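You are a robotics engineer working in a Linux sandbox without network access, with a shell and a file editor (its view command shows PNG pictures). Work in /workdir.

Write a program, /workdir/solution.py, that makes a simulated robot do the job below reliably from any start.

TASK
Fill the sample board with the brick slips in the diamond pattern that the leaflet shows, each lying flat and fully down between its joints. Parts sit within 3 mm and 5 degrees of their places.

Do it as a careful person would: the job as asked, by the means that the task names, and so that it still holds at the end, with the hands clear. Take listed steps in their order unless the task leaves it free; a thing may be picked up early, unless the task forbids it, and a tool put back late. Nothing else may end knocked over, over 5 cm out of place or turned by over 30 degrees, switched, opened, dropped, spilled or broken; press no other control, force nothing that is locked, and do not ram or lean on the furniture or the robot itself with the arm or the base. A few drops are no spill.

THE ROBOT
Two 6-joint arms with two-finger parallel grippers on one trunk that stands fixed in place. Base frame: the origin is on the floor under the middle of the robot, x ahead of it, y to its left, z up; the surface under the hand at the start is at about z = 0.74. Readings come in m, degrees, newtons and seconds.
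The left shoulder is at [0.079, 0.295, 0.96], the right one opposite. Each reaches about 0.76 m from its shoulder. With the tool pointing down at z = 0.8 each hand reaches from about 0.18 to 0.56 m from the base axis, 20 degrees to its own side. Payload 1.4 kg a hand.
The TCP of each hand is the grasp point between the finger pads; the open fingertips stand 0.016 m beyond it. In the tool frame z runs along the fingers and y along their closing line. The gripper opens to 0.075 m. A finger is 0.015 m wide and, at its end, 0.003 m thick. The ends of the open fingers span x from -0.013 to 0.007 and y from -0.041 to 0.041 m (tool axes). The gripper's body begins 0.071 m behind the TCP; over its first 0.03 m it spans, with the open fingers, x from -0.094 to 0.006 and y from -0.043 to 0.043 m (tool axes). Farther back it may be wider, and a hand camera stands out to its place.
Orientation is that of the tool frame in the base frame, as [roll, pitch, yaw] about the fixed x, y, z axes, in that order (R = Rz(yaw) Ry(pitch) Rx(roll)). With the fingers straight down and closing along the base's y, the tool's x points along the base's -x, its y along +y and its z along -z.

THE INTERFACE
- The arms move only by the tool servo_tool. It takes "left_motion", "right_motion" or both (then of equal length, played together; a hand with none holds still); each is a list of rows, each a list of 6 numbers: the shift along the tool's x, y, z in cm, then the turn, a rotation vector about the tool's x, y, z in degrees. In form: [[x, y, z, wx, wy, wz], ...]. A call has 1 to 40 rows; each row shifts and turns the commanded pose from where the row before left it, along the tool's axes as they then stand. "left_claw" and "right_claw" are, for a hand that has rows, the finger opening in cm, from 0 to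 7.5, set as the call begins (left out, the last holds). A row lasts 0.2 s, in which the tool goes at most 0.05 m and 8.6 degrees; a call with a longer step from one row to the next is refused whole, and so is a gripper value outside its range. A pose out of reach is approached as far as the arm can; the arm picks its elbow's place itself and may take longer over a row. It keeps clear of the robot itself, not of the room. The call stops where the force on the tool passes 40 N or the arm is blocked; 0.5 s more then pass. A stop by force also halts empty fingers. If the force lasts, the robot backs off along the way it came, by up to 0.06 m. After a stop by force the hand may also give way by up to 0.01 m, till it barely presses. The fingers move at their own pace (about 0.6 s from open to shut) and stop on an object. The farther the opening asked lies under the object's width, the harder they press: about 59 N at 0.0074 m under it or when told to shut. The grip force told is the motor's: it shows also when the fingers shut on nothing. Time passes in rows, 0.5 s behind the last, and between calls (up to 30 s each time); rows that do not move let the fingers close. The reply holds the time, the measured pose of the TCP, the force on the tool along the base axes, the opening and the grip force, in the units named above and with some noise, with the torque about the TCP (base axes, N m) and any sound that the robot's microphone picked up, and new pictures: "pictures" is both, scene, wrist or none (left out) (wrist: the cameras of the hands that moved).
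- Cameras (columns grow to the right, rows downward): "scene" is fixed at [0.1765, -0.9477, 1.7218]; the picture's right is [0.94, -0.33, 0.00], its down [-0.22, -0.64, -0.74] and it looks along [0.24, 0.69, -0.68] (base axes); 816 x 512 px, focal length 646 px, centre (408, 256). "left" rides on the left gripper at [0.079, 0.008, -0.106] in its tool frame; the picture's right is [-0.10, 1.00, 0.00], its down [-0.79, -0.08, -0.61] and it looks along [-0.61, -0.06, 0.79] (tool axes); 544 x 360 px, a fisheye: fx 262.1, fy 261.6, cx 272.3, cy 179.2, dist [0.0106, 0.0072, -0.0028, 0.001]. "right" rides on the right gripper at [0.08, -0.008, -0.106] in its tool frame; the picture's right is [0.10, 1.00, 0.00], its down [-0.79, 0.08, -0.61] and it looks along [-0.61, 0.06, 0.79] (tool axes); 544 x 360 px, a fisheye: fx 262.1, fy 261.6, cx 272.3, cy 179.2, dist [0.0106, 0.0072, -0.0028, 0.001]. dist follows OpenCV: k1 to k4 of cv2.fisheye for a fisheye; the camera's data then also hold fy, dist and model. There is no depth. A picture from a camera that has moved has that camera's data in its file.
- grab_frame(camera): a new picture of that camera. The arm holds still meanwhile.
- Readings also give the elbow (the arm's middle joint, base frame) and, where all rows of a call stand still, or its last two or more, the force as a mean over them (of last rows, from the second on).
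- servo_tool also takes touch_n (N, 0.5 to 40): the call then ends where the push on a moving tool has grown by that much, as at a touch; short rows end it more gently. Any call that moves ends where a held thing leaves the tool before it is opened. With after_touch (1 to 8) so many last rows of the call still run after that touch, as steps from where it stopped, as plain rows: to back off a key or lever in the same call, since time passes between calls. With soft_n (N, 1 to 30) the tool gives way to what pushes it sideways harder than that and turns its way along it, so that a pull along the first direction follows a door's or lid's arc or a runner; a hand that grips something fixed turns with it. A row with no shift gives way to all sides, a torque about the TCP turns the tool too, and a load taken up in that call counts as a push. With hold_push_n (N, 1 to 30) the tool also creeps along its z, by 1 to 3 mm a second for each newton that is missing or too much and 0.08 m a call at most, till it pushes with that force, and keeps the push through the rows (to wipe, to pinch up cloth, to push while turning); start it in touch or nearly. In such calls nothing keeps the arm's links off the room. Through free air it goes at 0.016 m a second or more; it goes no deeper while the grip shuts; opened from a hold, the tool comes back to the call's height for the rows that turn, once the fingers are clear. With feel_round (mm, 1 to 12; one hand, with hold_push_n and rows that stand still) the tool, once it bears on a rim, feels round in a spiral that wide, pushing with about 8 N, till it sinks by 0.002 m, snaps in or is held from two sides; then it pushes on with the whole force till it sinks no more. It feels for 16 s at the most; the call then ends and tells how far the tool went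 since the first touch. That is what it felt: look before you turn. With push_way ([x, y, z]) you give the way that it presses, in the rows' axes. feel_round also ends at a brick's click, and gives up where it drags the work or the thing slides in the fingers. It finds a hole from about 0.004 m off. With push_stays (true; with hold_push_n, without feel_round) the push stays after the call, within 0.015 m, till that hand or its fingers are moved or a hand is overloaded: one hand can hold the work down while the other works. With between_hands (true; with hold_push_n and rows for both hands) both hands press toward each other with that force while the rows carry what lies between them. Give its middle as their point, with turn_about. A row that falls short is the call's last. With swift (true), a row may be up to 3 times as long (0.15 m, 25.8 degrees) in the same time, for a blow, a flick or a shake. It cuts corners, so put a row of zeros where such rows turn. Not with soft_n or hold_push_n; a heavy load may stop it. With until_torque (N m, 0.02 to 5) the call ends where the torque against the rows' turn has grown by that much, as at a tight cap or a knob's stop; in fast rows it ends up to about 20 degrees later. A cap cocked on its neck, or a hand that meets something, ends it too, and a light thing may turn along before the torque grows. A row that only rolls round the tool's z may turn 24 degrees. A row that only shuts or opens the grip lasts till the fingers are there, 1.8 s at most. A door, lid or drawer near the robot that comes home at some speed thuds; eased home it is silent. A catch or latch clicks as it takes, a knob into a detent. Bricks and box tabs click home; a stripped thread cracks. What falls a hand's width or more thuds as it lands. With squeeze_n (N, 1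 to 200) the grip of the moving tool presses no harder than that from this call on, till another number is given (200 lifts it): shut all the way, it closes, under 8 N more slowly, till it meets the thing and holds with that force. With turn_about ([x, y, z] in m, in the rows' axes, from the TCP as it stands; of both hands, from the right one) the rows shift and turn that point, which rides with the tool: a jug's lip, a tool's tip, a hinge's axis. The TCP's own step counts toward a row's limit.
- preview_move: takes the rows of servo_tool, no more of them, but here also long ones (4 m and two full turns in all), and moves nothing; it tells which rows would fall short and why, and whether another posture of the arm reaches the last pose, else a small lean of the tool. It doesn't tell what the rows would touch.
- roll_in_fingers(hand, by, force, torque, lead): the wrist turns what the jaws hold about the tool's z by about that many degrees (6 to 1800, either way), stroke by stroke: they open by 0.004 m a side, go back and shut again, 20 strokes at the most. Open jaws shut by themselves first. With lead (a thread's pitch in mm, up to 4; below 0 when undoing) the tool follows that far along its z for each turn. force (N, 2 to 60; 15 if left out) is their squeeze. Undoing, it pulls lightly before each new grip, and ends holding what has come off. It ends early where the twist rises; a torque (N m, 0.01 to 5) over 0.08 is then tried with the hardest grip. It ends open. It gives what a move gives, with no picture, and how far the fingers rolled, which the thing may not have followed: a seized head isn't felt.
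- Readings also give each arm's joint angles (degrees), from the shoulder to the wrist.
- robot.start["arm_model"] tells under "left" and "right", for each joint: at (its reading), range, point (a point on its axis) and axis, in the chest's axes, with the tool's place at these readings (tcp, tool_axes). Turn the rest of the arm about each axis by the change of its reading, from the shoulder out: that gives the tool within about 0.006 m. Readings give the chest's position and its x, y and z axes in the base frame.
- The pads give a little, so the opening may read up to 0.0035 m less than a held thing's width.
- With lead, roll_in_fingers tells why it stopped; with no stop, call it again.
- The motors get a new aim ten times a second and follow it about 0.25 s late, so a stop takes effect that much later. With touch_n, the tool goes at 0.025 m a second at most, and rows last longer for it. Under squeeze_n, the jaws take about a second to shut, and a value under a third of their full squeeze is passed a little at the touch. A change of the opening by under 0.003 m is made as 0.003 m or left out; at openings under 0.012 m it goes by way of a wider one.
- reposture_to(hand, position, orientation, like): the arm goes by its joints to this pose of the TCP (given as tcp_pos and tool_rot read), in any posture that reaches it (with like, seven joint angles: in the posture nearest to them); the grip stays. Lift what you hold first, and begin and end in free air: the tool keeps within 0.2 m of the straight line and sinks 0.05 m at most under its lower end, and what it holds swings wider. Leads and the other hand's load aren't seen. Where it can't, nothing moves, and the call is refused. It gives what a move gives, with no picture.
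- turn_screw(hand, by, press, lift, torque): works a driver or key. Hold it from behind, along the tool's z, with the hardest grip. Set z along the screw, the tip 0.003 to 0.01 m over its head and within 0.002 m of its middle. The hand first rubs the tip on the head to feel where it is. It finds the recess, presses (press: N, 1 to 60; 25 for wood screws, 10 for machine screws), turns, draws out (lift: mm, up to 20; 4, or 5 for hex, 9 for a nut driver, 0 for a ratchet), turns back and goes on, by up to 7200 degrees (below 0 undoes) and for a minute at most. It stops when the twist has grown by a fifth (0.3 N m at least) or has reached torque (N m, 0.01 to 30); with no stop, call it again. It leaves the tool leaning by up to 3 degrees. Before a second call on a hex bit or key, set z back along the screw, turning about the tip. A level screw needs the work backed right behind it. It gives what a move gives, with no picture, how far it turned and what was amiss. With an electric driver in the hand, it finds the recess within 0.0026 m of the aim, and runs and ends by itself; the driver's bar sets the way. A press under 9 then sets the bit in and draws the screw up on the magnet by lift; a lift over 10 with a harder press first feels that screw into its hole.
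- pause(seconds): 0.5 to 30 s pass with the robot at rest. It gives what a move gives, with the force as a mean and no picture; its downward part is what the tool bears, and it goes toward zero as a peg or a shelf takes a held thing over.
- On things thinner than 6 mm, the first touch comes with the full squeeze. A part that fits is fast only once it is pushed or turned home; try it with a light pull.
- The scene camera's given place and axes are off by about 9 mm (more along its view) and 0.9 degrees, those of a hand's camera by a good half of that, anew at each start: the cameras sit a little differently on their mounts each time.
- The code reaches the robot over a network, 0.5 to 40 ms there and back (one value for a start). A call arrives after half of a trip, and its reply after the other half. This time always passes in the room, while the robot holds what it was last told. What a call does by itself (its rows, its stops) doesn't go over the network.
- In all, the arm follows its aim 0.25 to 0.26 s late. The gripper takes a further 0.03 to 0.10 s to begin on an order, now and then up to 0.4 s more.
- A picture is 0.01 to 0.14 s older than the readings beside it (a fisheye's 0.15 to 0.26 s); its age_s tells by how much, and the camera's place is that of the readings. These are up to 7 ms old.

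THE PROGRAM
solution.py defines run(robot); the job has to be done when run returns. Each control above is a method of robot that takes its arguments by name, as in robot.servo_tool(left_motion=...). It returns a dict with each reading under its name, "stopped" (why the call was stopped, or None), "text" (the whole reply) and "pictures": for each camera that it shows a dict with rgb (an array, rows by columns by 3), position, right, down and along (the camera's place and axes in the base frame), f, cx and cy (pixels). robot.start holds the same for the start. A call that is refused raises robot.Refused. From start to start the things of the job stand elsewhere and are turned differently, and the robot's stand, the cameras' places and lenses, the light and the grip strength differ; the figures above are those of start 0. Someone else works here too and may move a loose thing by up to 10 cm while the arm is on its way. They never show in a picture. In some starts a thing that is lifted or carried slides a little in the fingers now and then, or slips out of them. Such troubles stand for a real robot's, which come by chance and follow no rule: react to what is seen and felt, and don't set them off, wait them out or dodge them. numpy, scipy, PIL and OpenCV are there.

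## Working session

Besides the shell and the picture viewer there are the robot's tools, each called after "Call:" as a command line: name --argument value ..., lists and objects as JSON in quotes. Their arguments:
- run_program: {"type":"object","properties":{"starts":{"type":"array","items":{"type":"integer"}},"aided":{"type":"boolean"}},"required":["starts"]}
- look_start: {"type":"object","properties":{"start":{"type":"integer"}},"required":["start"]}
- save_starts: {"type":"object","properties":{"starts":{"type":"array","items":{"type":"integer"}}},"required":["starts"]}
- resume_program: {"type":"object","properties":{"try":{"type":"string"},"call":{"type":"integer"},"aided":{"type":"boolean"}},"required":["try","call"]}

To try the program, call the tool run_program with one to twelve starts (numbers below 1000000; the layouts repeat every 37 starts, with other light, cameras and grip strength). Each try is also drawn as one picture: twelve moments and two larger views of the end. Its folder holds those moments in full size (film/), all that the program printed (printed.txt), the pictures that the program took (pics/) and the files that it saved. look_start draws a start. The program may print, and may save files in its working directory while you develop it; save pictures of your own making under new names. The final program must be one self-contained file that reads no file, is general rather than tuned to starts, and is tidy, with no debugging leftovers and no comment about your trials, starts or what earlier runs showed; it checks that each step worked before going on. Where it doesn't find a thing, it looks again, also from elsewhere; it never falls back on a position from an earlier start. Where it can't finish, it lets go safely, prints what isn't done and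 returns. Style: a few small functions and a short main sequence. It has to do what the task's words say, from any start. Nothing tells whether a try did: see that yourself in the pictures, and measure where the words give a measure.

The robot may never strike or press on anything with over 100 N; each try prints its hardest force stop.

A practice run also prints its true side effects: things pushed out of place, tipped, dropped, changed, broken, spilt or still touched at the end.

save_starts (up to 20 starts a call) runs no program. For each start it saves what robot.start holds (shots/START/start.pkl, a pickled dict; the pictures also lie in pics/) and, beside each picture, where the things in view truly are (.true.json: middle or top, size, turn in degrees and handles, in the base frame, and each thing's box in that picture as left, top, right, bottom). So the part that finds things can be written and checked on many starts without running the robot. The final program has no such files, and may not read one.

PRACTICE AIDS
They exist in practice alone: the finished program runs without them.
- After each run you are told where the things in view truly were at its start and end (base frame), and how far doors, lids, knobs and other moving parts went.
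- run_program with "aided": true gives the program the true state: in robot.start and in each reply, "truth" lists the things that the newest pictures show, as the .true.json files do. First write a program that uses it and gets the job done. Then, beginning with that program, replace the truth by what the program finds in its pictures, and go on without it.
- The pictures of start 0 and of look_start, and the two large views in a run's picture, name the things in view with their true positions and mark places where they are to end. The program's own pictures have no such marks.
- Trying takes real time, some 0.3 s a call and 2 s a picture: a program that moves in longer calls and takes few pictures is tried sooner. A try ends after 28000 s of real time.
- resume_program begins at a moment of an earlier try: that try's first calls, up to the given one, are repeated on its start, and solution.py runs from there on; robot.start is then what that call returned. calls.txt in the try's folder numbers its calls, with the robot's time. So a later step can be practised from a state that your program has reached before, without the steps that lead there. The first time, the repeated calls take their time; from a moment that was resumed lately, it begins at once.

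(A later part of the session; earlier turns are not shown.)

```bash
cd /workdir && cat src/h_job*; cat exp/rec.py
```

```text
# ---------------------------------------------------------------- the job

PARK = (0.3, 0.43, 0.92)


def lies_home(view, camera, pocket, others):
    """Whether the right slip is seen to lie flat and fully down in a pocket."""
    fits = [fit_slip(view, camera, Slip(pocket.kind, pocket.seat), doubt, others)
            for doubt in (doubt_of(1.5, 1.5), doubt_of(4, (8, 5, 3)))]
    slip, fit = max(fits, key=lambda pair: support(pair[1]))
    off = twist(invert(pocket.seat) @ slip.pose)
    home = seen_all_round(fit) and np.abs(off[:2]).max() < 0.0028 and off[2] < 0.003 and np.abs(off[3:]).max() < 3.2 * DEG
    trace("CHECK", pocket.kind, pocket.course, pocket.middle[1], home, support(fit), len(fit.found), m6(invert(pocket.seat) @ slip.pose))
    return home


class Job:
    """What is known of the board and the slips, and the skills that change it."""

    def __init__(self, robot):
        self.arms = [Arm(robot, side) for side in ("left", "right")]
        self.pockets = sorted(leaflet_pockets(), key=lambda pocket: (pocket.course, abs(pocket.middle[1])))
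        self.loose, self.fresh, self.aside, self.working = [], [], False, None

    def slips(self):
        return self.loose + seated(self.pockets)

    def unfilled(self):
        return [pocket for pocket in self.pockets if not pocket.filled]

    def arms_by_turn(self):
        return sorted(self.arms, key=lambda arm: arm is not self.working)

    def headroom(self):
        """The height at which things pass safely over all slips."""
        return max([0.01] + [face_points(slip, 0)[:, 2].max() for slip in self.loose]) + 0.018

    def use(self, arm):
        """Take the other arm out of this one's way."""
        other, self.working = self.working, arm
        if other not in (None, arm):
            park = invert(other.board()) @ downward(np.multiply(PARK, (1, other.sign, 1)), other.sign * 100)
            other.travel([park], self.headroom() + 0.02)
            self.fresh = []

    def visit(self, arm, hand, opening=0.075):
        """Bring an empty hand to a pose."""
        self.use(arm)
        return arm.travel([hand], self.headroom() + 0.01, claw=opening)

    def track(self, arm, view):
        """Correct the arm's errors by the board in its picture, if that is seen well; gives the camera's pose."""
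        fit = fit_board(view, invert(arm.camera()), arm.board_doubt(), self.pockets, self.loose)
        trace("board", support(fit), len(fit.found), m6(arm.camera() @ fit.pose))
        if support(fit) > 0.62 and fit.found.sum() > 50:
            arm.learn(fit)
        return arm.camera()

    def find_board(self, arm):
        """Find the board, and learn the arm's errors by seeing it from several sides."""
        for place in ((-0.02, 0.04, 0.16), (0.06, 0.0, 0.19), (-0.08, 0.1, 0.19)):
            self.visit(arm, downward(np.multiply(place, (1, arm.sign, 1)), arm.sign * 90))
            fingers_seen, view = arm.fit_fingers(), arm.view()
            fits = [fit_board(view, guess, doubt_of(6, 2.5), self.pockets, [])
                    for guess in board_guesses(view, arm.camera(), self.pockets)]
            fit = max(fits, key=lambda fit: fit.found.sum())
            trace("first", fingers_seen, support(fit), len(fit.found))
            if fingers_seen and support(fit) > 0.75 and fit.found.sum() > 150:
                arm.learn(fit)
                arm.balance = white_balance(view, arm.camera(), self.pockets)
                break
        else:
            return False
        for place, yaw in (((-0.04, 0.03, 0.1), 180), ((0, 0.16, 0.1), 100)):
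            self.visit(arm, downward(np.multiply(place, (1, arm.sign, 1)), arm.sign * yaw))
            self.track(arm, arm.view())
        return True

    def scan(self, arm, strays=False):
        """Bring the list of loose slips up to date by a new picture."""
        view = arm.view()
        camera, colours = self.track(arm, view), colour_maps(view)
        strays = strays or any(on_board(slip) for slip in self.loose)
        self.fresh = find_slips(view, camera, seated(self.pockets), strays)
        self.loose = self.fresh + [slip for slip in self.loose if not any(overlap(slip, new) for new in self.fresh)
                                   and colour_share(view, colours, camera, slip) > -0.2]
        trace("scan", len(self.loose), [(s.kind, *m6(s.pose).round().astype(int).tolist()) for s in self.fresh])

    def gaze(self, arm, point, distance=0.25, strays=True):
        """Look for slips round a point, if the arm can get a view of it."""
        hand = best_gaze(arm, np.array(point), distance)
        if hand is not None:
            self.visit(arm, hand, 0)
            self.scan(arm, strays)

    def search(self):
        """Look over the whole of the table that the arms reach."""
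        trace("SEARCH")
        for arm in self.arms_by_turn():
            for x, y in itertools.product((-0.1, 0.05, 0.2), (0.08, 0.26, 0.44)):
                self.gaze(arm, (x, arm.sign * y, TABLE), strays=y < 0.3)

    def choose(self, pocket):
        """The next move toward filling a pocket, or None."""
        slips, choices = self.slips(), []
        for slip in self.loose:
            if slip.kind == pocket.kind:
                sighted = any(slip is new for new in self.fresh)
                choices.append((-2 * slip.pose[0, 3] - 3 * on_board(slip) - 0.3 * sighted, slip))
        if not choices:
            return None
        for _, slip in choices:
            way = (pocket.middle - slip.pose[:3, 3]) * (1, 1, 0)
            if np.linalg.norm(way) < 0.012 and abs(slip.pose[1, 0]) > np.cos(6 * DEG) and pocket.slides < 3:
                cost, move = cheapest([best_slide(arm, slip, way) for arm in self.arms_by_turn()])
                trace("CHOSE nudge", cost, way * 1000)
                if cost < np.inf:
                    return move
        best = cheapest([best_carry(arm, choices, pocket.seat, slips) for arm in self.arms_by_turn()])
        for extra, target in ((2.5, pocket.seat), (4, LABEL)):
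            for arm in self.arms if extra < best[0] else ():
                off_label = [choice for choice in choices if np.linalg.norm(choice[1].pose[:2, 3]) > 0.02]
                if target is LABEL and off_label:
                    cost, move = best_carry(arm, off_label, LABEL, slips)
                    best = cheapest([best, (extra + cost, move)])
                reach = min(cost + best_setting(arm, held, target)[0] for cost, held in grips(pocket.kind)[:10])
                for _, slip in off_label:
                    if extra + reach < best[0] and arm.sign * slip.pose[1, 3] > 0:
                        cost, move = best_fetch(arm, slip, slips)
                        best = cheapest([best, (extra + reach + cost + 2 * (target is LABEL), move)])
        trace("CHOSE", pocket.kind, pocket.course, best[0], best[1] and (type(best[1]).__name__, getattr(best[1], "target", 0) is LABEL, best[1].arm.side, m6(best[1].slip.pose)))
        return best[1] if best[0] < np.inf else None

    def sighted(self, move):
        """Whether the move's slip has just been seen by its arm, and from about where the move begins."""
        away = twist(invert(move.arm.hand()) @ shifted(move.hand, EZ * HOVER))
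        near = np.linalg.norm(away[:3]) < 0.03 and np.linalg.norm(away[3:]) < 30 * DEG
        return move.arm is self.working and any(move.slip is slip for slip in self.fresh) and (near or self.aside)

    def sight(self, move):
        """Look at the move's slip from where the move begins or, if it does not show there, from aside."""
        self.visit(move.arm, shifted(move.hand, EZ * HOVER), move.opening)
        self.scan(move.arm)
        self.aside = not any(overlap(move.slip, slip) for slip in self.fresh)
        if self.aside:
            trace("ASIDE")
            self.take_off_list(move.slip)
            self.gaze(move.arm, move.slip.pose[:3, 3], 0.22)

    def take_off_list(self, slip):
        self.loose, self.fresh = [other for other in self.loose if other is not slip], []

    def regard(self, arm, held):
        """How the slip lies in the hand by a new picture, or None if it is gone; also tracks the board."""
        view = arm.view()
        if abs(arm.opening - span(held)) > 0.004:
            trace("GONE")
            return None
        guess, turn = Slip(held.kind, arm.hand() @ held.pose), np.kron(np.eye(2), held.pose[:3, :3])
        fit, slid = (fit_slip(view, arm.camera(), guess, turn.T @ doubt_of(*spread) @ turn)[1]
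                     for spread in (((3, 0.5, 2), (0.6, 3, 0.5)), ((10, 0.5, 5), (0.6, 12, 0.5))))
        if support(slid) > support(fit) + 0.1:
            fit = slid
        trace("held", fit is slid, support(fit), len(fit.found), m6(invert(held.pose) @ arm.mount @ fit.pose))
        view.cover([apply(fit.pose, corners(SIZE[held.kind]))])
        self.track(arm, view)
        return Slip(held.kind, arm.mount @ fit.pose) if support(fit) > 0.6 else held

    def pick(self, move):
        """Take the slip and lift it; gives how it lies in the hand, or None."""
        arm = move.arm
        if self.aside:
            self.visit(arm, shifted(move.hand, EZ * HOVER), move.opening)
        arm.go(shifted(move.hand, EZ * 0.03), claw=move.opening, step=0.02)
        if arm.close_in(move.hand, [0.024, 0.019], 0.002) and arm.go(move.hand, free=False) and arm.miss(move.hand) < 0.004:
            arm.claw(0)
            trace("width", arm.opening, arm.reply[arm.side + "_grip_force"])
            if abs(arm.opening - span(move.held)) < 0.004:
                self.take_off_list(move.slip)
                arm.rise()
                return self.regard(arm, move.held)
            arm.claw(move.opening)
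        trace("NOPICK")
        return None

    def set_down(self, arm, held, target):
        """Lower the held slip onto its target, again if it catches on a joint; tells whether it is still held."""
        _, hand = best_setting(arm, held, target)
        if hand is None:
            trace("NOSETTING")
            return False
        goal = hand @ held.pose
        trace("setting", m6(invert(target) @ goal), m6(held.pose))
        load = apply(held.pose, corners(SIZE[held.kind]))
        over = shifted(hand, EZ * (self.headroom() - apply(hand, load)[:, 2].min()))
        start = arm.hand()[:3, 3]
        round_laid = start[0] > over[0, 3] and abs(start[1]) > 0.22
        way = [shifted(over, EY * (np.sign(start[1]) * 0.24 - over[1, 3]))] * int(round_laid) + [over]
        arm.travel(way, self.headroom(), [load])
        for attempt in range(3):
            for heights, within in (([0.026, 0.021, 0.018], 0.003), ([0.015, 0.013], 0.0009)):
                held = self.regard(arm, held)
                if held is None:
                    return False
                hand = goal @ invert(held.pose)
                arm.close_in(hand, heights, within)
            trace("off", m6(invert(goal) @ arm.hand() @ held.pose))
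            rest = shifted(hand, EZ * max(0, -apply(hand, hand_points(span(held)))[:, 2].min()))
            arm.go(shifted(rest, -EZ * 0.004), step=0.004, free=False)
            load = apply(held.pose, corners(SIZE[held.kind]))
            short = (apply(arm.hand(), load) - apply(rest, load))[:, 2].max()
            trace("DOWN", short * 1000, attempt)
            if short < 0.004 or attempt == 2:
                return True
            arm.go(shifted(hand, EZ * 0.03))

    def carry(self, move, pocket):
        arm = move.arm
        held = self.pick(move)
        done = held is not None and self.set_down(arm, held, move.target)
        if not done and arm.opening > 0.01 and held is not None:
            arm.travel([shifted(move.hand, EZ * HOVER)], self.headroom() + 0.02)
            arm.go(shifted(move.hand, EZ * 0.004), free=False)
        arm.claw(span(move.held) + 0.007)
        arm.rise()
        if done and move.target is pocket.seat:
            self.check(arm, [pocket])

    def slide(self, move, pocket):
        """Press on a slip with the shut fingertips and drag it; the soft arm has to be sent well past the goal."""
        arm = move.arm
        if self.aside:
            self.visit(arm, shifted(move.hand, EZ * HOVER), 0)
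        arm.go(shifted(move.hand, EZ * 0.02), claw=0, step=0.02)
        if arm.close_in(move.hand, [0.012], 0.002):
            pressed = shifted(move.hand, -EZ * 0.025)
            beyond = shifted(pressed, move.way + 0.025 * unit(move.way))
            arm.go(pressed, beyond, step=0.005, free=False)
        arm.rise()
        self.take_off_list(move.slip)
        self.visit(arm, shifted(move.hand, move.way + EZ * HOVER))
        if np.linalg.norm(move.slip.pose[:2, 3] + move.way[:2] - pocket.middle[:2]) < 0.001:
            pocket.slides += 1
            self.check(arm, [pocket])

    def check(self, arm, pockets):
        """Judge by a new picture which of these pockets are rightly filled."""
        for pocket in pockets:
            pocket.filled = True
        view = arm.view()
        camera, slips = self.track(arm, view), seated(self.pockets)
        for pocket in pockets:
            pocket.filled = lies_home(view, camera, pocket, [slip for slip in slips if slip.pose is not pocket.seat])

    def fill(self, pocket):
        """Make moves till the pocket is filled, searching once if none can be made."""
        searched = False
        for _ in range(20):
            move = None if pocket.filled else self.choose(pocket)
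            if move is None and (searched or pocket.filled):
                return
            if move is None:
                searched = True
                self.search()
            elif not self.sighted(move):
                self.sight(move)
            else:
                (self.carry if isinstance(move, Carry) else self.slide)(move, pocket)
                if not pocket.filled:
                    self.gaze(move.arm, move.arm.hand()[:3, 3] * (1, 1, 0))
                self.aside = False

    def inspect(self):
        """Look at all filled pockets again; those that pass in no view count as unfilled."""
        trace("INSPECT")
        doubted = [pocket for pocket in self.pockets if pocket.filled]
        for arm in self.arms_by_turn():
            for x, y in ((-0.09, 0.08), (0.09, 0.08), (0, 0)):
                hand = best_gaze(arm, np.array([x, arm.sign * y, 0]), 0.22)
                if doubted and hand is not None:
                    self.visit(arm, hand, 0)
                    view = arm.view()
                    camera, slips = self.track(arm, view), seated(self.pockets)
                    doubted = [pocket for pocket in doubted if not (
                        in_full_view(view, camera, Slip(pocket.kind, pocket.seat), 0.28)
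                        and lies_home(view, camera, pocket, [slip for slip in slips if slip.pose is not pocket.seat]))]
        for pocket in doubted:
            pocket.filled = False
        for pocket in doubted:
            trace("DOUBTED", pocket.kind, pocket.course, pocket.middle[1])
            self.gaze(self.arms[int(pocket.middle[1] < 0)], pocket.middle)


def run(robot):
    job = Job(robot)
    for arm in job.arms:
        arm.reposture([PARK[0], arm.sign * PARK[1], PARK[2]], [180, 0, arm.sign * 100])
    for arm in job.arms[::-1]:
        if not job.find_board(arm):
            print("Not done: the sample board was not found.")
            return
        for x in (-0.08, 0.12):
            job.gaze(arm, (x, arm.sign * 0.36, TABLE), 0.32, strays=False)
    for _ in range(3):
        for pocket in job.unfilled():
            job.fill(pocket)
        job.inspect()
        if not job.unfilled():
            break
    job.use(None)
    for pocket in job.unfilled():
        print(f"Not done: no {pocket.kind} slip lies at y = {pocket.middle[1]:.3f} m in course {pocket.course + 1}.")

import pickle as _pk
np.set_printoptions(precision=1,suppress=True,linewidth=200,sign=' ')
_T=[];_LOG=[]
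def m6(T):
    t=twist(T);return np.r_[t[:3]*1e3,t[3:]/DEG]
def trace(*a):
    _T.append('%3d '%len(_LOG)+' '.join('%.3f'%x if isinstance(x,float) else str(x) for x in a))
class _Rec:
    def __init__(s,r):s._r=r;s.start=r.start;s.Refused=r.Refused;_LOG.append(('start',{},s._slim(r.start)))
    def _slim(s,r):
        r=dict(r);r['pictures']={c:{k:v for k,v in p.items() if k!='rgb'} for c,p in (r.get('pictures') or {}).items()};return r
    def __getattr__(s,n):
        def f(**k):
            try:r=getattr(s._r,n)(**k)
            except s._r.Refused as e:_LOG.append((n,k,{'refused':str(e)}));raise
            _LOG.append((n,k,s._slim(r)));return r
        return f
_run=run
def run(robot):
    import time;t0=time.process_time()
    try:_run(_Rec(robot))
    finally:
        trace('cpu',time.process_time()-t0)
        _pk.dump(_LOG,open('log.pkl','wb'));open('trace.txt','w').write('\n'.join(_T)+'\n')
_ST=[];_track=Job.track
def _tr(self,arm,view):
    pre=dict(cam0=arm.camera(),doubt=arm.board_doubt())
    ok=_track(self,arm,view);import sys;fr=sys._getframe(1)
    _ST.append(dict(pre,i=len(_LOG),side=arm.side,cam=arm.camera(),mount=arm.mount,opening=arm.opening,balance=arm.balance,filled=[p.filled for p in self.pockets],loose=[tuple(s) for s in self.loose],who=fr.f_code.co_name,board=arm.board(),errors=arm.errors,
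       held=tuple(fr.f_locals['held']) if 'held' in fr.f_locals else None,pocket=self.pockets.index(fr.f_locals['pocket']) if 'pocket' in fr.f_locals else None))
    return ok
Job.track=_tr
_run2=run
def run(robot):
    try:_run2(robot)
    finally:_pk.dump(_ST,open('st.pkl','wb'))
```

```bash
cd /workdir && cat dbg.py show.py ev2.py ev4.py; ls runs; ls runs/012_start19 | head -20; cat ev3.py
```

```text
import pickle,cv2,numpy as np
from lib import *
np.set_printoptions(precision=2,suppress=True,linewidth=170)
def load(i): return pickle.load(open(f'/workdir/shots/{i}/start.pkl','rb'))
def canvas(view,s=2,gamma=.8):
    im=(255*(view.lens['rgb'][...,::-1]/255.)**gamma).astype(np.uint8)
    im[cv2.morphologyEx(view.usable.astype(np.uint8),cv2.MORPH_GRADIENT,np.ones((2,2)))>0]=(255,128,0)
    return cv2.resize(im,None,fx=s,fy=s,interpolation=cv2.INTER_CUBIC)
def dots(im,view,fit,s=2,col=(0,255,0)):
    for u,ok in zip((view.project(apply(fit.pose,fit.edges.points))+.5)*s-.5,fit.found):
        cv2.circle(im,(int(round(u[0])),int(round(u[1]))),1,col if ok else(255,0,255),-1)
    return im
def sheet(o,n=2,path='v/a.png'):
    o=list(o)
    while len(o)%n:o.append(o[0]*0)
    cv2.imwrite(path,np.vstack([np.hstack(o[r:r+n]) for r in range(0,len(o),n)]))
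def m6(T):
    t=twist(T);return np.r_[t[:3]*1e3,t[3:]/DEG]
COL={'red':(0,255,255),'half':(255,255,0),'yellow':(255,0,0),'grey':(0,255,0)}
def boxes(im,view,camera,slips,s=2):
    for sl in slips:
        P=corners(SIZE[sl.kind])[[1,3,7,5,1]];P=np.vstack([np.linspace(a,b,6) for a,b in zip(P,P[1:])])
        u=(view.project(apply(invert(camera)@sl.pose,P))+.5)*s-.5
        cv2.polylines(im,[np.rint(u*8).astype(np.int32)],False,COL[sl.kind],1,cv2.LINE_AA,3)
    return im
import glob,json,os
def runlog(path):
    if not os.path.isdir(path):path=sorted(glob.glob('runs/'+path))[-1]
    L=pickle.load(open(path+'/log.pkl','rb'));F={c:sorted(glob.glob(f'{path}/pics/*_{c}.png'),key=lambda f:int(os.path.basename(f).split('_')[0])) for c in('left','right','scene')}
    for n,k,r in L:
        for c,p in (r.get('pictures') or {}).items():p['file']=F[c].pop(0)
    return L
def rgb(p):
    p=dict(p);p['rgb']=cv2.imread(p['file'])[...,::-1].copy();return p
def pics(L,idx,s=1.5,n=2):
    o=[]
    for i in idx:
        for p in L[i-1][2]['pictures'].values():
            im=cv2.resize(cv2.imread(p['file']),None,fx=s,fy=s,interpolation=cv2.INTER_CUBIC);cv2.putText(im,str(i),(5,25),0,.8,(0,255,255),2);o.append(im)
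    sheet(o,n)
import lib
lib.trace=lambda *a:None
class _R:
    def __init__(s,st):s.start=st
def full(r):
    r=dict(r);r['pictures']={c:rgb(p) for c,p in r['pictures'].items()};return r
def replay(path):
    L=runlog(path);R=_R(full(L[0][2]));A={s:Arm(R,s) for s in('left','right')};PK=leaflet_pockets();seen=set()
    for i,(n,k,r) in enumerate(L[1:],2):
        for c in (r.get('pictures') or {}):
            if c=='scene':continue
            a=A[c];a.note(full(r))
            if c not in seen:
                a.fit_fingers(View(a.reply['pictures'][c]));v=a.view()
                F=max([fit_board(v,g,doubt_of(6,2.5),PK,[]) for g in board_guesses(v,a.camera(),PK)[:3]],key=lambda f:f.found.sum());a.learn(F);seen.add(c);a.first=True
            else:
                v=a.view();F=fit_board(v,invert(a.camera()),a.board_doubt(),PK,[]);a.first=False
                if support(F)>.65 and len(F.found)>80:a.learn(F)
            yield i,a,v
lib.m6=m6
def rundir(p):return sorted(glob.glob('/workdir/runs/'+p))[-1]
class Replay:
    class Refused(Exception):pass
    def __init__(s,L):s.L=L;s.i=0;s.start=full(L[0][2])
    def __getattr__(s,n):
        def f(**k):
            s.i+=1;return full(s.L[s.i][2])
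        return f
def states(p):
    d=rundir(p);L=runlog(d);S=pickle.load(open(d+'/st.pkl','rb'))
    for s in S:s['reply']=L[s['i']-1][2];s['run']=os.path.basename(d)
    return S
def view_of(s):
    v=View(rgb(s['reply']['pictures'][s['side']]),s['balance']);v.cover([apply(invert(s['mount']),x) for x in hand_solids(s['opening'])]);return v
def pockets_of(s):
    P=sorted(leaflet_pockets(),key=lambda pocket:(pocket.course,abs(pocket.middle[1])))
    for p,f in zip(P,s['filled']):p.filled=f
    return P
KIND={'red brick slip':'red','yellow brick slip':'yellow','grey brick slip':'grey','red half slip':'half'}
def truth(s):
    "true slips in view, in the board frame as the arm had it"
    return [Slip(KIND[t['name']],invert(s['board'])@frame(t['centre'],EZ*t['yaw']*DEG)) for t in s['reply'].get('truth',[]) if t['name'] in KIND]
def true_board(S):
    "true board pose from the seated slips in the truth"
    P=leaflet_pockets();B=S[-1]['board'];A=[];Q=[]
    T={tuple(t['centre']) for s in S[-12:] for t in s['reply'].get('truth',[]) if abs(t['centre'][2]-.762)<.0006 and t['tilt']==0}
    for c in T:
        q=apply(invert(B),c);p=min(P,key=lambda p:np.linalg.norm(p.middle[:2]-q[:2]))
        if np.linalg.norm(p.middle[:2]-q[:2])<.025:A.append(complex(*p.middle[:2]));Q.append(complex(*c[:2]))
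    A,Q=np.array(A),np.array(Q);r=((Q-Q.mean())*(A-A.mean()).conj()).sum();r/=abs(r);o=Q.mean()-r*A.mean()
    return frame((o.real,o.imag,.762),EZ*np.angle(r))
def truth_near(s,B,kind,p):
    T=[(t,apply(invert(B),t['centre'])) for t in s['reply'].get('truth',[]) if KIND.get(t['name'])==kind]
    return min(T,key=lambda a:np.linalg.norm(a[1]-p)) if T else (None,None)
from dbg import *
import sys
np.set_printoptions(precision=1,suppress=True,linewidth=200)
o=[];cache={}
for a in sys.argv[1:]:
    p,i=a.split(':');S=cache.setdefault(p,states(p))
    s=[s for s in S if s['i']==int(i)][0];v=view_of(s);cam=s['cam'];P=pockets_of(s)
    F=find_slips(v,cam,seated(P),True);im=boxes(canvas(v,1.7),v,cam,F,1.7);cv2.putText(im,a,(5,25),0,.8,(0,255,255),2);o.append(im)
    print(a,[(f.kind,m6(f.pose)) for f in F])
sheet(o,2)
from dbg import *
import sys
np.set_printoptions(precision=1,suppress=True,linewidth=200,sign=' ',floatmode='fixed')
R=[]
for p in sys.argv[1:]:
    S=states(p);B=true_board(S);last=-9
    for s in S:
        if s['who']!='regard':continue
        h=Slip(*s['held']);cam=s['cam'];g=cam@invert(s['mount'])@h.pose
        if abs(g[1,3])>.17 or g[2,3]>.025:continue
        t,c=truth_near(s,B,h.kind,g[:3,3])
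        if t is None:continue
        v=view_of(s);turn=np.kron(np.eye(2),h.pose[:3,:3])
        sl,f=fit_slip(v,cam,Slip(h.kind,g),turn.T@doubt_of((3,1,2),(3,3,1))@turn)
        hand=cam@invert(s['mount']);e=(sl.pose[:3,3]-c)*1e3
        lean=np.degrees(np.arcsin(hand[2,0]));yaw=np.degrees(heading(hand))
        ax=unit(hand[:3,0]*(1,1,0));e=np.r_[e@ax,e@np.cross(EZ,ax),e[2]]
        print(s['run'][-7:],s['i'],s['side'][0],'%6s'%h.kind,'lean %3.0f yaw %4.0f'%(lean,yaw),'%.2f'%support(f),'err(hand x,y,z)',e);R.append((h.kind,e))
for k in SIZE:
    X=np.array([e for kk,e in R if kk==k]);print(k,len(X),X.mean(0),X.std(0))
from dbg import *
import sys
np.set_printoptions(precision=1,suppress=True,linewidth=200)
tp=fn=fp=0;E=[]
for p in sys.argv[1:]:
  S=states(p);B=true_board(S)
  for s in S:
    if s['who']!='scan':continue
    v=view_of(s);cam=s['cam'];P=pockets_of(s)
    T=[Slip(KIND[t['name']],invert(B)@frame(t['centre'],EZ*t['yaw']*DEG)) for t in s['reply']['truth'] if t['name'] in KIND]
    T=[t for t in T if not any(np.linalg.norm(t.pose[:3,3]-x.pose[:3,3])<.004 for x in seated(P))]
    F=find_slips(v,cam,seated(P),abs(cam[1,3])<.25 or any(on_board(t) for t in T))
    for f in F:
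        m=[t for t in T if t.kind==f.kind and np.linalg.norm(t.pose[:3,3]-f.pose[:3,3])<.015]
        if not m:fp+=1;print('FP',s['run'],s['i'],f.kind,m6(f.pose))
        else:tp+=1;E.append((f.pose[:3,3]-m[0].pose[:3,3])*1e3)
    for t in T:
        if share_shown(v,cam,t)>.85 and not any(t.kind==f.kind and np.linalg.norm(t.pose[:3,3]-f.pose[:3,3])<.015 for f in F):
            fn+=1;print('FN',s['run'],s['i'],t.kind,m6(t.pose),'dist %.2f'%np.linalg.norm(cam[:3,3]-t.pose[:3,3]))
print(tp,fn,fp,np.mean(E,0),np.std(E,0))
002_start1
003_start0
004_start10
004_start17
004_start19
005_start3
006_start19
007_start4
008_start4
009_start3
010_start3
011_start4
012_start19
012_start4
calls.txt
film
film.png
log.pkl
pics
printed.txt
solution.py
st.pkl
trace.txt
from dbg import *
import sys,lib
np.set_printoptions(precision=1,suppress=True,linewidth=200,sign=' ',floatmode='fixed')
def load_chains(runs):
    G=[]
    for p in runs:
        S=states(p);B=true_board(S);prev=None
        for s in S:
            if s['who']=='regard':
                s['v']=view_of(s);s['B']=B
                if prev is None or prev['who']!='regard':G.append([])
                G[-1].append(s)
            prev=s
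    return G
def simple(spreads,bonus=.1,floor=.6):
    def f(v,cam,mount,h):
        turn=np.kron(np.eye(2),h.pose[:3,:3])
        fits=[fit_slip(v,cam,Slip(h.kind,cam@invert(mount)@h.pose),turn.T@doubt_of(*sp)@turn)[1] for sp in spreads]
        fit=max(enumerate(fits),key=lambda a:support(a[1])-bonus*a[0])[1]
        return (Slip(h.kind,mount@fit.pose) if support(fit)>floor else h),support(fit)
    return f
def bench(G,f,show=0,name=''):
    R=[];sup=[]
    for g in G:
        h=Slip(*g[0]['held'])
        for s in g:
            h,su=f(s['v'],s['cam'],s['mount'],h);sup.append(su)
            hand=s['cam']@invert(s['mount']);p=(hand@h.pose)[:3,3]
            if abs(p[1])>.17 or p[2]>.025:continue
            t,c=truth_near(s,s['B'],h.kind,p)
            if t is None:continue
            e=(p-c)*1e3;ax=unit(hand[:3,0]*(1,1,0));e=np.r_[e@ax,e@np.cross(EZ,ax),e[2]];R.append(e)
            if show and np.hypot(*e[:2])>show:print('   ',s['run'][-7:],s['i'],h.kind,'lean %3.0f'%np.degrees(np.arcsin(hand[2,0])),'%.2f'%su,e)
    R=np.array(R);d=np.hypot(*R[:,:2].T)
    print(name,len(R),'mean',R.mean(0),'sd',R.std(0),'>1.5:',(d>1.5).sum(),'>2.5:',(d>2.5).sum(),'sup %.3f'%np.mean(sup),'low',(np.array(sup)<.65).sum(),flush=True)
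if __name__=='__main__':
    G=load_chains(['010*','012_start4','012_start19'])
    for bev in(0,.0003,.0006):
        lib.BEVEL=bev
        bench(G,simple((((3,1,1.5),(3,2,1)),((10,1,5),(3,12,1)))),2,'bevel %g'%bev)
```

```bash
cd /workdir && grep -v "  go\|board\|width\|setting\| held " runs/012_start19/trace.txt | cut -c1-170 | head -230
```

```text
  6 first True 0.941 324
 12 scan 5 [('grey', -51, -282, -14, 0, 0, 85), ('red', 181, -302, -13, 0, 1, 0), ('half', 49, -381, -13, 0, 0, 91), ('red', -145, -416, -11, 0, 0, 79), ('half', 165, -39
 14 scan 6 [('red', 182, -305, -13, 0, 0, 0), ('half', 50, -384, -13, 0, 0, 90), ('half', 166, -401, -13, 0, 0, 108), ('grey', -53, -285, -14, -1, 0, 85), ('grey', -133, 
 18 first True 0.931 231
 24 scan 12 [('half', 36, 383, -13, 0, 0, 102), ('grey', -30, 268, -13, 0, 0, 90), ('red', 42, 261, -13, 0, 0, 87), ('half', 115, 404, -12, 0, 0, 91), ('grey', 133, 283, 
 26 scan 14 [('yellow', -36, 419, -13, 0, 0, 94), ('half', 38, 386, -13, 0, 0, 101), ('red', -137, 418, -13, 0, 0, 77), ('half', 119, 406, -12, 0, 0, 90), ('grey', 135, 2
 26 CHOSE yellow 0 -0.227 ('Carry', False, 'left', array([-36.4, 419.2, -12.5,   0.3,   0.2,  93.7]))
 28 scan 14 [('yellow', -41, 419, -13, 0, 0, 94), ('half', 34, 386, -13, 0, 0, 102), ('red', -141, 416, -12, 1, 0, 78), ('half', 114, 408, -14, 0, 0, 91)]
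 28 CHOSE yellow 0 -0.219 ('Carry', False, 'left', array([-40.6, 419. , -13. ,   0.5,  -0.4,  93.8]))
 43 off [ 0.4 -0.3 12.2  0.1  0.   0.2]
 44 DOWN -2.131 0
 47 CHECK yellow 0 0.000 True 0.921 76 [ 0.6 -0.7  0.4  1.1 -1.7 -0.5]
 47 CHOSE red 0 0.370 ('Carry', False, 'right', array([ 182.2, -305.2,  -12.8,    0.1,    0.3,    0.4]))
 50 scan 13 [('red', 187, -304, -15, 0, 0, 0), ('half', 170, -402, -15, 0, 0, 108)]
 50 CHOSE red 0 0.061 ('Carry', False, 'right', array([ 186.8, -304.3,  -15.4,   -0.2,   -0.3,    0.2]))
 66 off [-0.3 -0.5 12.1 -0.1  0.   0.2]
 67 DOWN 1.475 0
 70 CHECK red 0 -0.110 True 1.000 76 [ 0.6  0.  -1.3 -0.3 -0.3  0.1]
 70 CHOSE red 0 -0.084 ('Carry', False, 'left', array([ 41.9, 260.9, -12.6,  -0.2,   0.2,  86.7]))
 73 scan 12 [('red', 43, 258, -16, 0, 0, 87), ('grey', 135, 282, -17, 1, 0, 77), ('yellow', -141, 274, -15, 0, 0, 100)]
 73 CHOSE red 0 -0.386 ('Carry', False, 'left', array([ 43.2, 258.3, -16.3,  -0.1,   0.1,  86.6]))
 89 off [ 0.1 -0.5 11.8 -0.2  0.   0.1]
 90 DOWN -1.388 0
 93 CHECK red 0 0.110 True 0.961 76 [ 0.6 -0.3  0.5  0.2 -1.4 -0.8]
 93 CHOSE grey 1 -0.269 ('Carry', False, 'left', array([134.6, 281.8, -17. ,   0.7,   0.1,  77.1]))
 95 scan 11 [('grey', 134, 284, -15, 0, 0, 77)]
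 95 CHOSE grey 1 -0.568 ('Carry', False, 'left', array([133.9, 284. , -15. ,   0. ,   0.1,  76.8]))
110 off [-0.2  0.6 13.4  0.1  0.   0.1]
111 DOWN 0.067 0
114 CHECK grey 1 -0.055 True 0.934 76 [-0.4  0.3 -2.2 -0.1 -0.3 -0.2]
114 CHOSE grey 1 0.060 ('Carry', False, 'left', array([-30. , 267.6, -12.6,   0.1,   0. ,  90.2]))
116 scan 10 [('grey', -27, 266, -16, 0, 0, 90), ('yellow', -140, 275, -14, 0, 1, 100)]
116 CHOSE grey 1 -0.246 ('Carry', False, 'left', array([-27.2, 265.8, -15.5,  -0.1,   0.2,  90.2]))
132 off [ 0.3  0.6 12.7  0.1 -0.1 -0. ]
133 DOWN 0.141 0
136 CHECK grey 1 0.055 False 0.987 75 [-0.  -0.6 -0.2 -4.7  0.5 -0.3]
138 scan 10 [('grey', 60, 56, -3, -1, -1, 90)]
138 CHOSE nudge 0.000 [-0.2 -0.6  0. ]
140 scan 10 [('grey', 60, 55, -2, 1, 1, 90)]
140 CHOSE nudge 0.000 [-0.3 -0.3  0. ]
146 CHECK grey 1 0.055 True 0.961 76 [-0.  -0.  -1.5  1.1  0.1 -0.1]
146 CHOSE half 1 -0.340 ('Carry', False, 'right', array([ 169.9, -402.4,  -15. ,   -0.3,    0. ,  108. ]))
149 scan 9 [('half', 52, -382, -17, 0, 0, 91), ('half', 169, -399, -17, 0, 0, 108)]
149 CHOSE half 1 -0.639 ('Carry', False, 'right', array([ 169.4, -399.2,  -16.8,    0. ,    0.1,  108.3]))
167 off [ 1.6 -1.2 13.2 -0.4 -0.3 -0.1]
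168 DOWN -0.063 0
171 CHECK half 1 -0.137 True 1.000 48 [-0.7 -0.6 -0.2  0.  -0.1 -0.2]
171 CHOSE half 1 -0.228 ('Carry', False, 'left', array([113.9, 407.6, -14.4,   0.4,  -0. ,  91. ]))
174 scan 8 [('half', 39, 382, -14, 1, 0, 102), ('half', 120, 404, -13, 0, 0, 91)]
174 CHOSE half 1 -0.539 ('Carry', False, 'left', array([119.5, 403.7, -13. ,   0.4,  -0.3,  90.7]))
192 off [ 0.5  0.4 12.5  0.1 -0.1  0. ]
193 DOWN -0.130 0
196 CHECK half 1 0.138 True 0.979 48 [ 0.9 -0.7  0.6  0.3 -1.2 -0.2]
196 CHOSE grey 2 0.106 ('Carry', False, 'right', array([ -52.9, -285. ,  -14.3,   -0.7,   -0.3,   84.8]))
199 scan 8 [('grey', -46, -285, -16, 0, 0, 85), ('grey', 54, -273, -15, 0, 0, 73)]
199 CHOSE grey 2 -0.409 ('Carry', False, 'right', array([  54.3, -272.9,  -15.3,    0.4,    0.2,   72.6]))
201 scan 8 [('grey', 55, -269, -15, 0, 0, 72), ('grey', -47, -281, -15, 0, -1, 85)]
201 CHOSE grey 2 -0.410 ('Carry', False, 'right', array([  55.2, -269.4,  -15. ,   -0. ,    0. ,   72.4]))
217 off [ 0.2 -0.3 13.7 -0.2 -0.  -0.1]
218 DOWN -0.014 0
221 CHECK grey 2 -0.110 True 0.947 76 [ 0.9  0.1 -1.3 -1.   0.3  0.3]
221 CHOSE grey 2 0.828 ('Carry', False, 'right', array([ -46.8, -281.3,  -14.8,   -0.4,   -1. ,   84.9]))
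223 scan 7 [('grey', -47, -281, -15, 0, 0, 85)]
223 CHOSE grey 2 0.529 ('Carry', False, 'right', array([ -47. , -280.8,  -14.7,    0.1,   -0.3,   84.8]))
232 GONE
236 scan 7 [('grey', -3, -236, -13, 0, 0, 85)]
236 CHOSE grey 2 0.440 ('Carry', False, 'right', array([  -2.5, -235.7,  -12.9,   -0.1,   -0.1,   84.7]))
238 scan 7 [('grey', -2, -234, -14, 1, -1, 85)]
238 CHOSE grey 2 0.438 ('Carry', False, 'right', array([  -1.7, -234.4,  -14.2,    0.5,   -0.8,   85.2]))
254 off [-0.3 -0.1 12.8  0.2  0.1  0. ]
255 DOWN 4.809 0
264 off [ 0.3  0.4 13.   0.1 -0.  -0. ]
265 DOWN 3.038 1
268 CHECK grey 2 0.110 True 0.986 74 [ 1.2 -0.1 -2.3 -0.6 -0.8  0.2]
268 CHOSE grey 3 4.072 ('Slide', False, 'right', array([-132.7, -284.7,  -13.1,   -0.3,   -0.3,   93.3]))
270 scan 6 [('grey', -130, -286, -14, 0, 0, 94), ('half', 50, -386, -13, 0, 0, 90)]
270 CHOSE grey 3 4.097 ('Slide', False, 'right', array([-129.9, -286.2,  -13.7,   -0.1,    0.1,   93.5]))
277 scan 6 [('grey', -64, -290, -13, 0, 0, 94)]
277 CHOSE grey 3 -0.172 ('Carry', False, 'right', array([ -64.2, -289.6,  -12.5,    0. ,   -0. ,   94.1]))
279 scan 6 [('grey', -63, -290, -14, 0, 0, 94)]
279 CHOSE grey 3 -0.173 ('Carry', False, 'right', array([ -63.4, -290.1,  -13.5,   -0.2,    0.1,   93.8]))
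294 off [-0.1  0.3 11.6  0.1  0.2 -0. ]
295 DOWN 0.500 0
298 CHECK grey 3 -0.055 True 0.947 76 [ 0.5  0.1 -1.2 -0.1  0.5  0.2]
298 SEARCH
300 scan 5 [('red', -142, -416, -12, 0, 0, 79)]
302 scan 5 []
304 scan 6 [('grey', -45, -448, -13, 0, 0, 59), ('half', 54, -383, -12, 0, 0, 91), ('red', -140, -418, -11, 0, 0, 79)]
306 scan 6 []
308 scan 6 []
310 scan 6 [('red', -140, -418, -14, 0, 0, 79)]
312 scan 6 []
314 scan 6 [('half', 51, -384, -13, 0, 0, 90)]
316 scan 6 [('half', 51, -382, -13, 0, 0, 90)]
319 scan 6 []
321 scan 6 [('yellow', -139, 274, -12, 0, 0, 99)]
323 scan 6 [('half', 37, 381, -14, 0, 0, 101)]
325 scan 6 []
327 scan 6 [('yellow', -139, 273, -14, 0, 0, 99)]
329 scan 6 [('red', -134, 414, -13, 0, 0, 78)]
331 scan 6 []
333 scan 6 []
335 scan 6 [('half', 39, 383, -13, 0, 0, 101), ('red', -133, 415, -12, -1, 0, 79)]
335 CHOSE grey 3 0.090 ('Carry', False, 'right', array([ -44.8, -447.8,  -12.6,   -0. ,    0. ,   59.3]))
338 scan 6 [('grey', -46, -446, -14, 0, 0, 59), ('red', -144, -416, -14, 1, 0, 79)]
338 CHOSE grey 3 -0.208 ('Carry', False, 'right', array([ -46.1, -445.6,  -14.2,   -0. ,    0.2,   59.4]))
347 GONE
351 scan 5 []
351 CHOSE half 3 -0.103 ('Carry', False, 'right', array([  51.4, -381.9,  -13.3,    0. ,    0.1,   90.4]))
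353 scan 5 [('half', 54, -384, -13, 0, 0, 90), ('red', -142, -419, -14, 0, 0, 79)]
353 CHOSE half 3 -0.408 ('Carry', False, 'right', array([  54.2, -384.3,  -13. ,   -0.4,    0.3,   90. ]))
368 off [ 0.3 -0.6 13.1 -0.1 -0.2  0.2]
369 DOWN 0.412 0
372 CHECK half 3 -0.137 True 1.000 48 [-0.2 -0.1  0.  -0.1 -0.1  0.1]
372 CHOSE half 3 -0.078 ('Carry', False, 'left', array([ 39. , 383.1, -13.3,  -0. ,  -0. , 101.5]))
375 scan 4 [('half', 40, 382, -13, 0, 0, 102), ('red', -136, 413, -14, 0, 0, 77), ('yellow', -140, 273, -15, 0, 0, 100)]
375 CHOSE half 3 -0.379 ('Carry', False, 'left', array([ 39.6, 381.9, -13.4,  -0.2,   0.2, 101.6]))
391 off [ 0.1 -0.4 12.9 -0.1 -0.   0.2]
392 DOWN -0.173 0
395 CHECK half 3 0.138 True 0.979 48 [ 0.5 -0.7 -0.2 -0.  -0.7  0.1]
395 CHOSE yellow 4 6.271 ('Slide', False, 'left', array([-140.4,  273.3,  -14.7,   -0.2,    0.3,   99.9]))
397 scan 3 []
397 ASIDE
399 scan 3 [('yellow', -139, 273, -12, 0, 0, 99)]
399 CHOSE yellow 4 6.271 ('Slide', False, 'left', array([-139.2,  272.7,  -11.7,   -0. ,    0.1,   99. ]))
407 scan 3 [('yellow', -86, 274, -12, 0, 0, 99)]
407 CHOSE yellow 4 2.555 ('Carry', False, 'left', array([-85.8, 273.6, -12.3,   0.1,   0.1,  99. ]))
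409 scan 3 [('yellow', -86, 272, -14, 0, 0, 99)]
409 CHOSE yellow 4 2.556 ('Carry', False, 'left', array([-86.2, 272.2, -13.5,  -0.3,   0.4,  99.1]))
426 off [-0.4  4.2 12.2 -0.   0.2 -0. ]
427 DOWN -0.146 0
430 CHECK yellow 4 0.000 True 0.986 70 [-0.1  0.2 -0.5  0.1  0.1 -0.2]
430 CHOSE red 4 8.053 ('Slide', False, 'right', array([-142.1, -419.3,  -13.8,   -0.5,    0.3,   78.9]))
433 scan 2 []
433 ASIDE
435 scan 2 [('red', -141, -417, -12, 0, 0, 79)]
435 CHOSE red 4 8.144 ('Slide', False, 'right', array([-141. , -416.9,  -12. ,   -0. ,    0. ,   78.9]))
446 scan 3 [('red', -65, -409, -13, 0, 0, 90), ('grey', -5, -349, -13, 0, 0, 89)]
446 CHOSE red 4 3.214 ('Carry', False, 'right', array([ -65.5, -409.2,  -12.5,    0. ,    0.2,   89.6]))
448 scan 3 [('red', -65, -412, -12, 0, 0, 89)]
448 CHOSE red 4 3.213 ('Carry', False, 'right', array([ -65. , -412.3,  -12.5,   -0.4,    0.4,   89.1]))
455 NOPICK
459 scan 3 [('red', -66, -410, -13, -1, 0, 91), ('grey', -5, -350, -12, 0, 0, 89)]
459 CHOSE red 4 3.216 ('Carry', False, 'right', array([ -66.3, -410.2,  -12.6,   -1. ,   -0.3,   90.7]))
460 STOPPED stopped in row 9 (right hand): the arm was blocked (arm near the robot's body); the commanded pose is now the measured one
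461 scan 3 [('red', -67, -412, -13, -1, 0, 91), ('grey', -4, -352, -13, 0, 0, 89)]
461 CHOSE red 4 3.217 ('Carry', False, 'right', array([ -66.8, -411.6,  -12.5,   -0.8,   -0.4,   90.6]))
463 scan 3 [('red', -67, -412, -13, 0, 0, 90)]
463 CHOSE red 4 3.218 ('Carry', False, 'right', array([ -67.2, -411.8,  -12.8,   -0.4,    0.5,   90.2]))
481 off [ 1.4 -5.8 11.8 -0.3 -0.2 -0.2]
482 DOWN 1.579 0
485 CHECK red 4 -0.110 True 1.000 71 [ 0.2 -0.2 -0.1 -0.2 -0.5  0.1]
485 CHOSE red 4 8.285 ('Slide', False, 'left', array([-136.4,  413. ,  -14.2,   -0.1,    0.3,   77.5]))
488 scan 2 [('red', -136, 411, -11, 0, 0, 77)]
488 CHOSE red 4 8.361 ('Slide', False, 'left', array([-136.4,  411.4,  -11.2,    0. ,    0. ,   77.4]))
495 scan 2 [('red', -77, 372, -13, 0, 0, 75)]
495 CHOSE red 4 2.537 ('Carry', False, 'left', array([-76.6, 371.6, -13.1,  -0. ,  -0. ,  74.8]))
497 scan 2 [('red', -78, 373, -14, 0, 0, 75)]
497 CHOSE red 4 2.539 ('Carry', False, 'left', array([-77.6, 373.3, -14.1,   0.2,  -0.3,  75.2]))
513 off [-0.7  4.3 11.6  0.1  0.1 -0.2]
514 DOWN 0.827 0
517 CHECK red 4 0.110 True 0.986 70 [-0.3  0.6 -0.8 -0.1  0.2  0.1]
517 INSPECT
519 CHECK grey 1 0.055 False 0.973 74 [-0.4 -1.8 -1.3 -3.7 -1.4  0.7]
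519 CHECK half 1 0.138 False 0.944 36 [ 0.  -0.1 -0.   0.1 -0.1  0.1]
519 CHECK grey 2 0.110 False 0.983 58 [ 0.1 -0.9  2.8 -3.1  0.2 -0. ]
519 CHECK red 4 0.110 False 1.000 60 [ 0.2  0.3 -0.5  0.4  0.5  0.1]
521 CHECK red 0 0.110 False 0.983 60 [-0.  -0.1 -0.1 -0.1  0.2 -0.2]
521 CHECK grey 1 0.055 False 0.984 62 [-0.3  0.3 -1.3 -0.4 -0.3 -0.1]
521 CHECK half 1 0.138 True 0.880 50 [-0.1 -0.6  0.3  0.3  0.2  0.2]
521 CHECK grey 2 0.110 False 0.987 75 [-0.1  0.4 -2.5 -3.3 -0.3  0.2]
521 CHECK half 3 0.138 True 0.960 50 [ 0.4  0.2 -1.2  0.  -0.7 -0.1]
523 CHECK red 0 -0.110 True 0.974 78 [ 0.2 -0.3 -0.8  0.2 -0.3  0. ]
523 CHECK grey 1 -0.055 True 0.948 77 [-0.6  0.1 -1.9  1.9  0.2 -0.2]
523 CHECK half 1 -0.137 True 0.980 50 [-0.2  0.1 -0.  -0.5 -0.3 -0. ]
523 CHECK grey 2 0.110 False 1.000 75 [ 2.6 -0.1 -2.6 -0.4 -3.3 -0.2]
523 CHECK red 4 0.110 True 0.987 78 [ 0.4  1.4 -1.1  0.1  0.   0.3]
526 CHECK grey 3 -0.055 True 1.000 76 [ 0.3  0.  -1.1  0.4 -0.   0.1]
526 CHECK half 3 -0.137 True 0.950 40 [-0.2  0.4  0.2 -0.3 -0.1  0. ]
526 CHECK red 4 -0.110 True 1.000 76 [ 0.3 -0.3  0.7  0.2  0.4  0.3]
528 CHECK yellow 0 0.000 True 0.974 78 [-0.2 -0.1  0.3 -0.2 -0.2  0.1]
530 CHECK red 0 0.110 True 0.974 78 [ 0.4 -0.2 -0.9  0.6 -0.2 -0.1]
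530 CHECK grey 1 0.055 True 0.987 75 [ 0.3  0.1 -1.8  2.6 -1.   0.1]
530 CHECK grey 2 -0.110 True 1.000 76 [-1.1  0.6 -0.2 -0.4  1.6  0.4]
530 DOUBTED grey 2 0.110
533 scan 3 [('grey', 1, 110, -1, -4, -4, 90), ('yellow', -119, 0, 1, 0, 0, 90)]
533 DOUBTED yellow 4 0.000
535 scan 3 [('yellow', -120, 0, 1, 0, 0, 90)]
535 CHOSE nudge 0.000 [-1.   0.4  0. ]
537 scan 3 [('yellow', -120, 0, 0, -1, 0, 90), ('grey', 2, 110, 0, -3, -5, 91)]
537 CHOSE nudge 0.000 [-2. -0. -0.]
543 CHECK grey 2 0.110 False 0.859 78 [-0.2 -1.8  0.8 -4.6 -1.5  0.6]
545 scan 3 [('yellow', -119, 1, 1, 0, -1, 89), ('grey', 1, 109, -1, -1, -2, 90)]
545 CHOSE nudge 0.000 [-0.7  0.5  0. ]
547 scan 3 [('yellow', -120, 0, 0, -1, 0, 90), ('grey', 1, 110, 2, 0, -5, 91)]
547 CHOSE nudge 0.000 [-1.3 -0.1 -0. ]
553 CHECK grey 2 0.110 True 0.908 76 [-0.1 -1.4  1.5 -3.  -1.6  0.5]
553 CHOSE grey 3 0.008 ('Carry', False, 'right', array([  -3.9, -351.5,  -12.9,   -0.4,    0.1,   88.9]))
556 scan 2 [('grey', -6, -351, -14, 0, 0, 89)]
556 CHOSE grey 3 -0.289 ('Carry', False, 'right', array([  -5.7, -350.9,  -14. ,   -0.2,    0.1,   88.9]))
572 off [ 0.5 -0.2 11.9  0.   0.1 -0.3]
573 DOWN 1.137 0
576 CHECK grey 3 0.055 True 0.974 76 [ 0.4  0.1 -0.4  0.1 -0.3  0.1]
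576 CHOSE nudge inf [-0.4 -0.   0. ]
576 CHOSE yellow 4 inf None
576 SEARCH
578 scan 1 []
580 scan 1 []
582 scan 1 []
584 scan 1 []
586 scan 1 []
588 scan 1 []
590 scan 1 [('yellow', -118, -2, 1, 0, 1, 90)]
592 scan 1 []
594 scan 1 []
597 scan 1 []
599 scan 1 []
601 scan 1 []
603 scan 1 [('yellow', -120, 0, -2, 1, 1, 90)]
605 scan 1 []
607 scan 1 []
609 scan 1 []
611 scan 1 []
613 scan 1 []
613 CHOSE nudge 2.428 [ 0.2  0.5  0. ]
615 scan 1 [('yellow', -121, 0, 1, 1, 0, 90)]
615 CHOSE nudge inf [ 0.7  0.1 -0. ]
615 CHOSE yellow 4 inf None
615 INSPECT
617 CHECK grey 1 0.055 True 0.961 76 [-0.5 -1.8 -1.5 -3.1 -0.5 -0. ]
```

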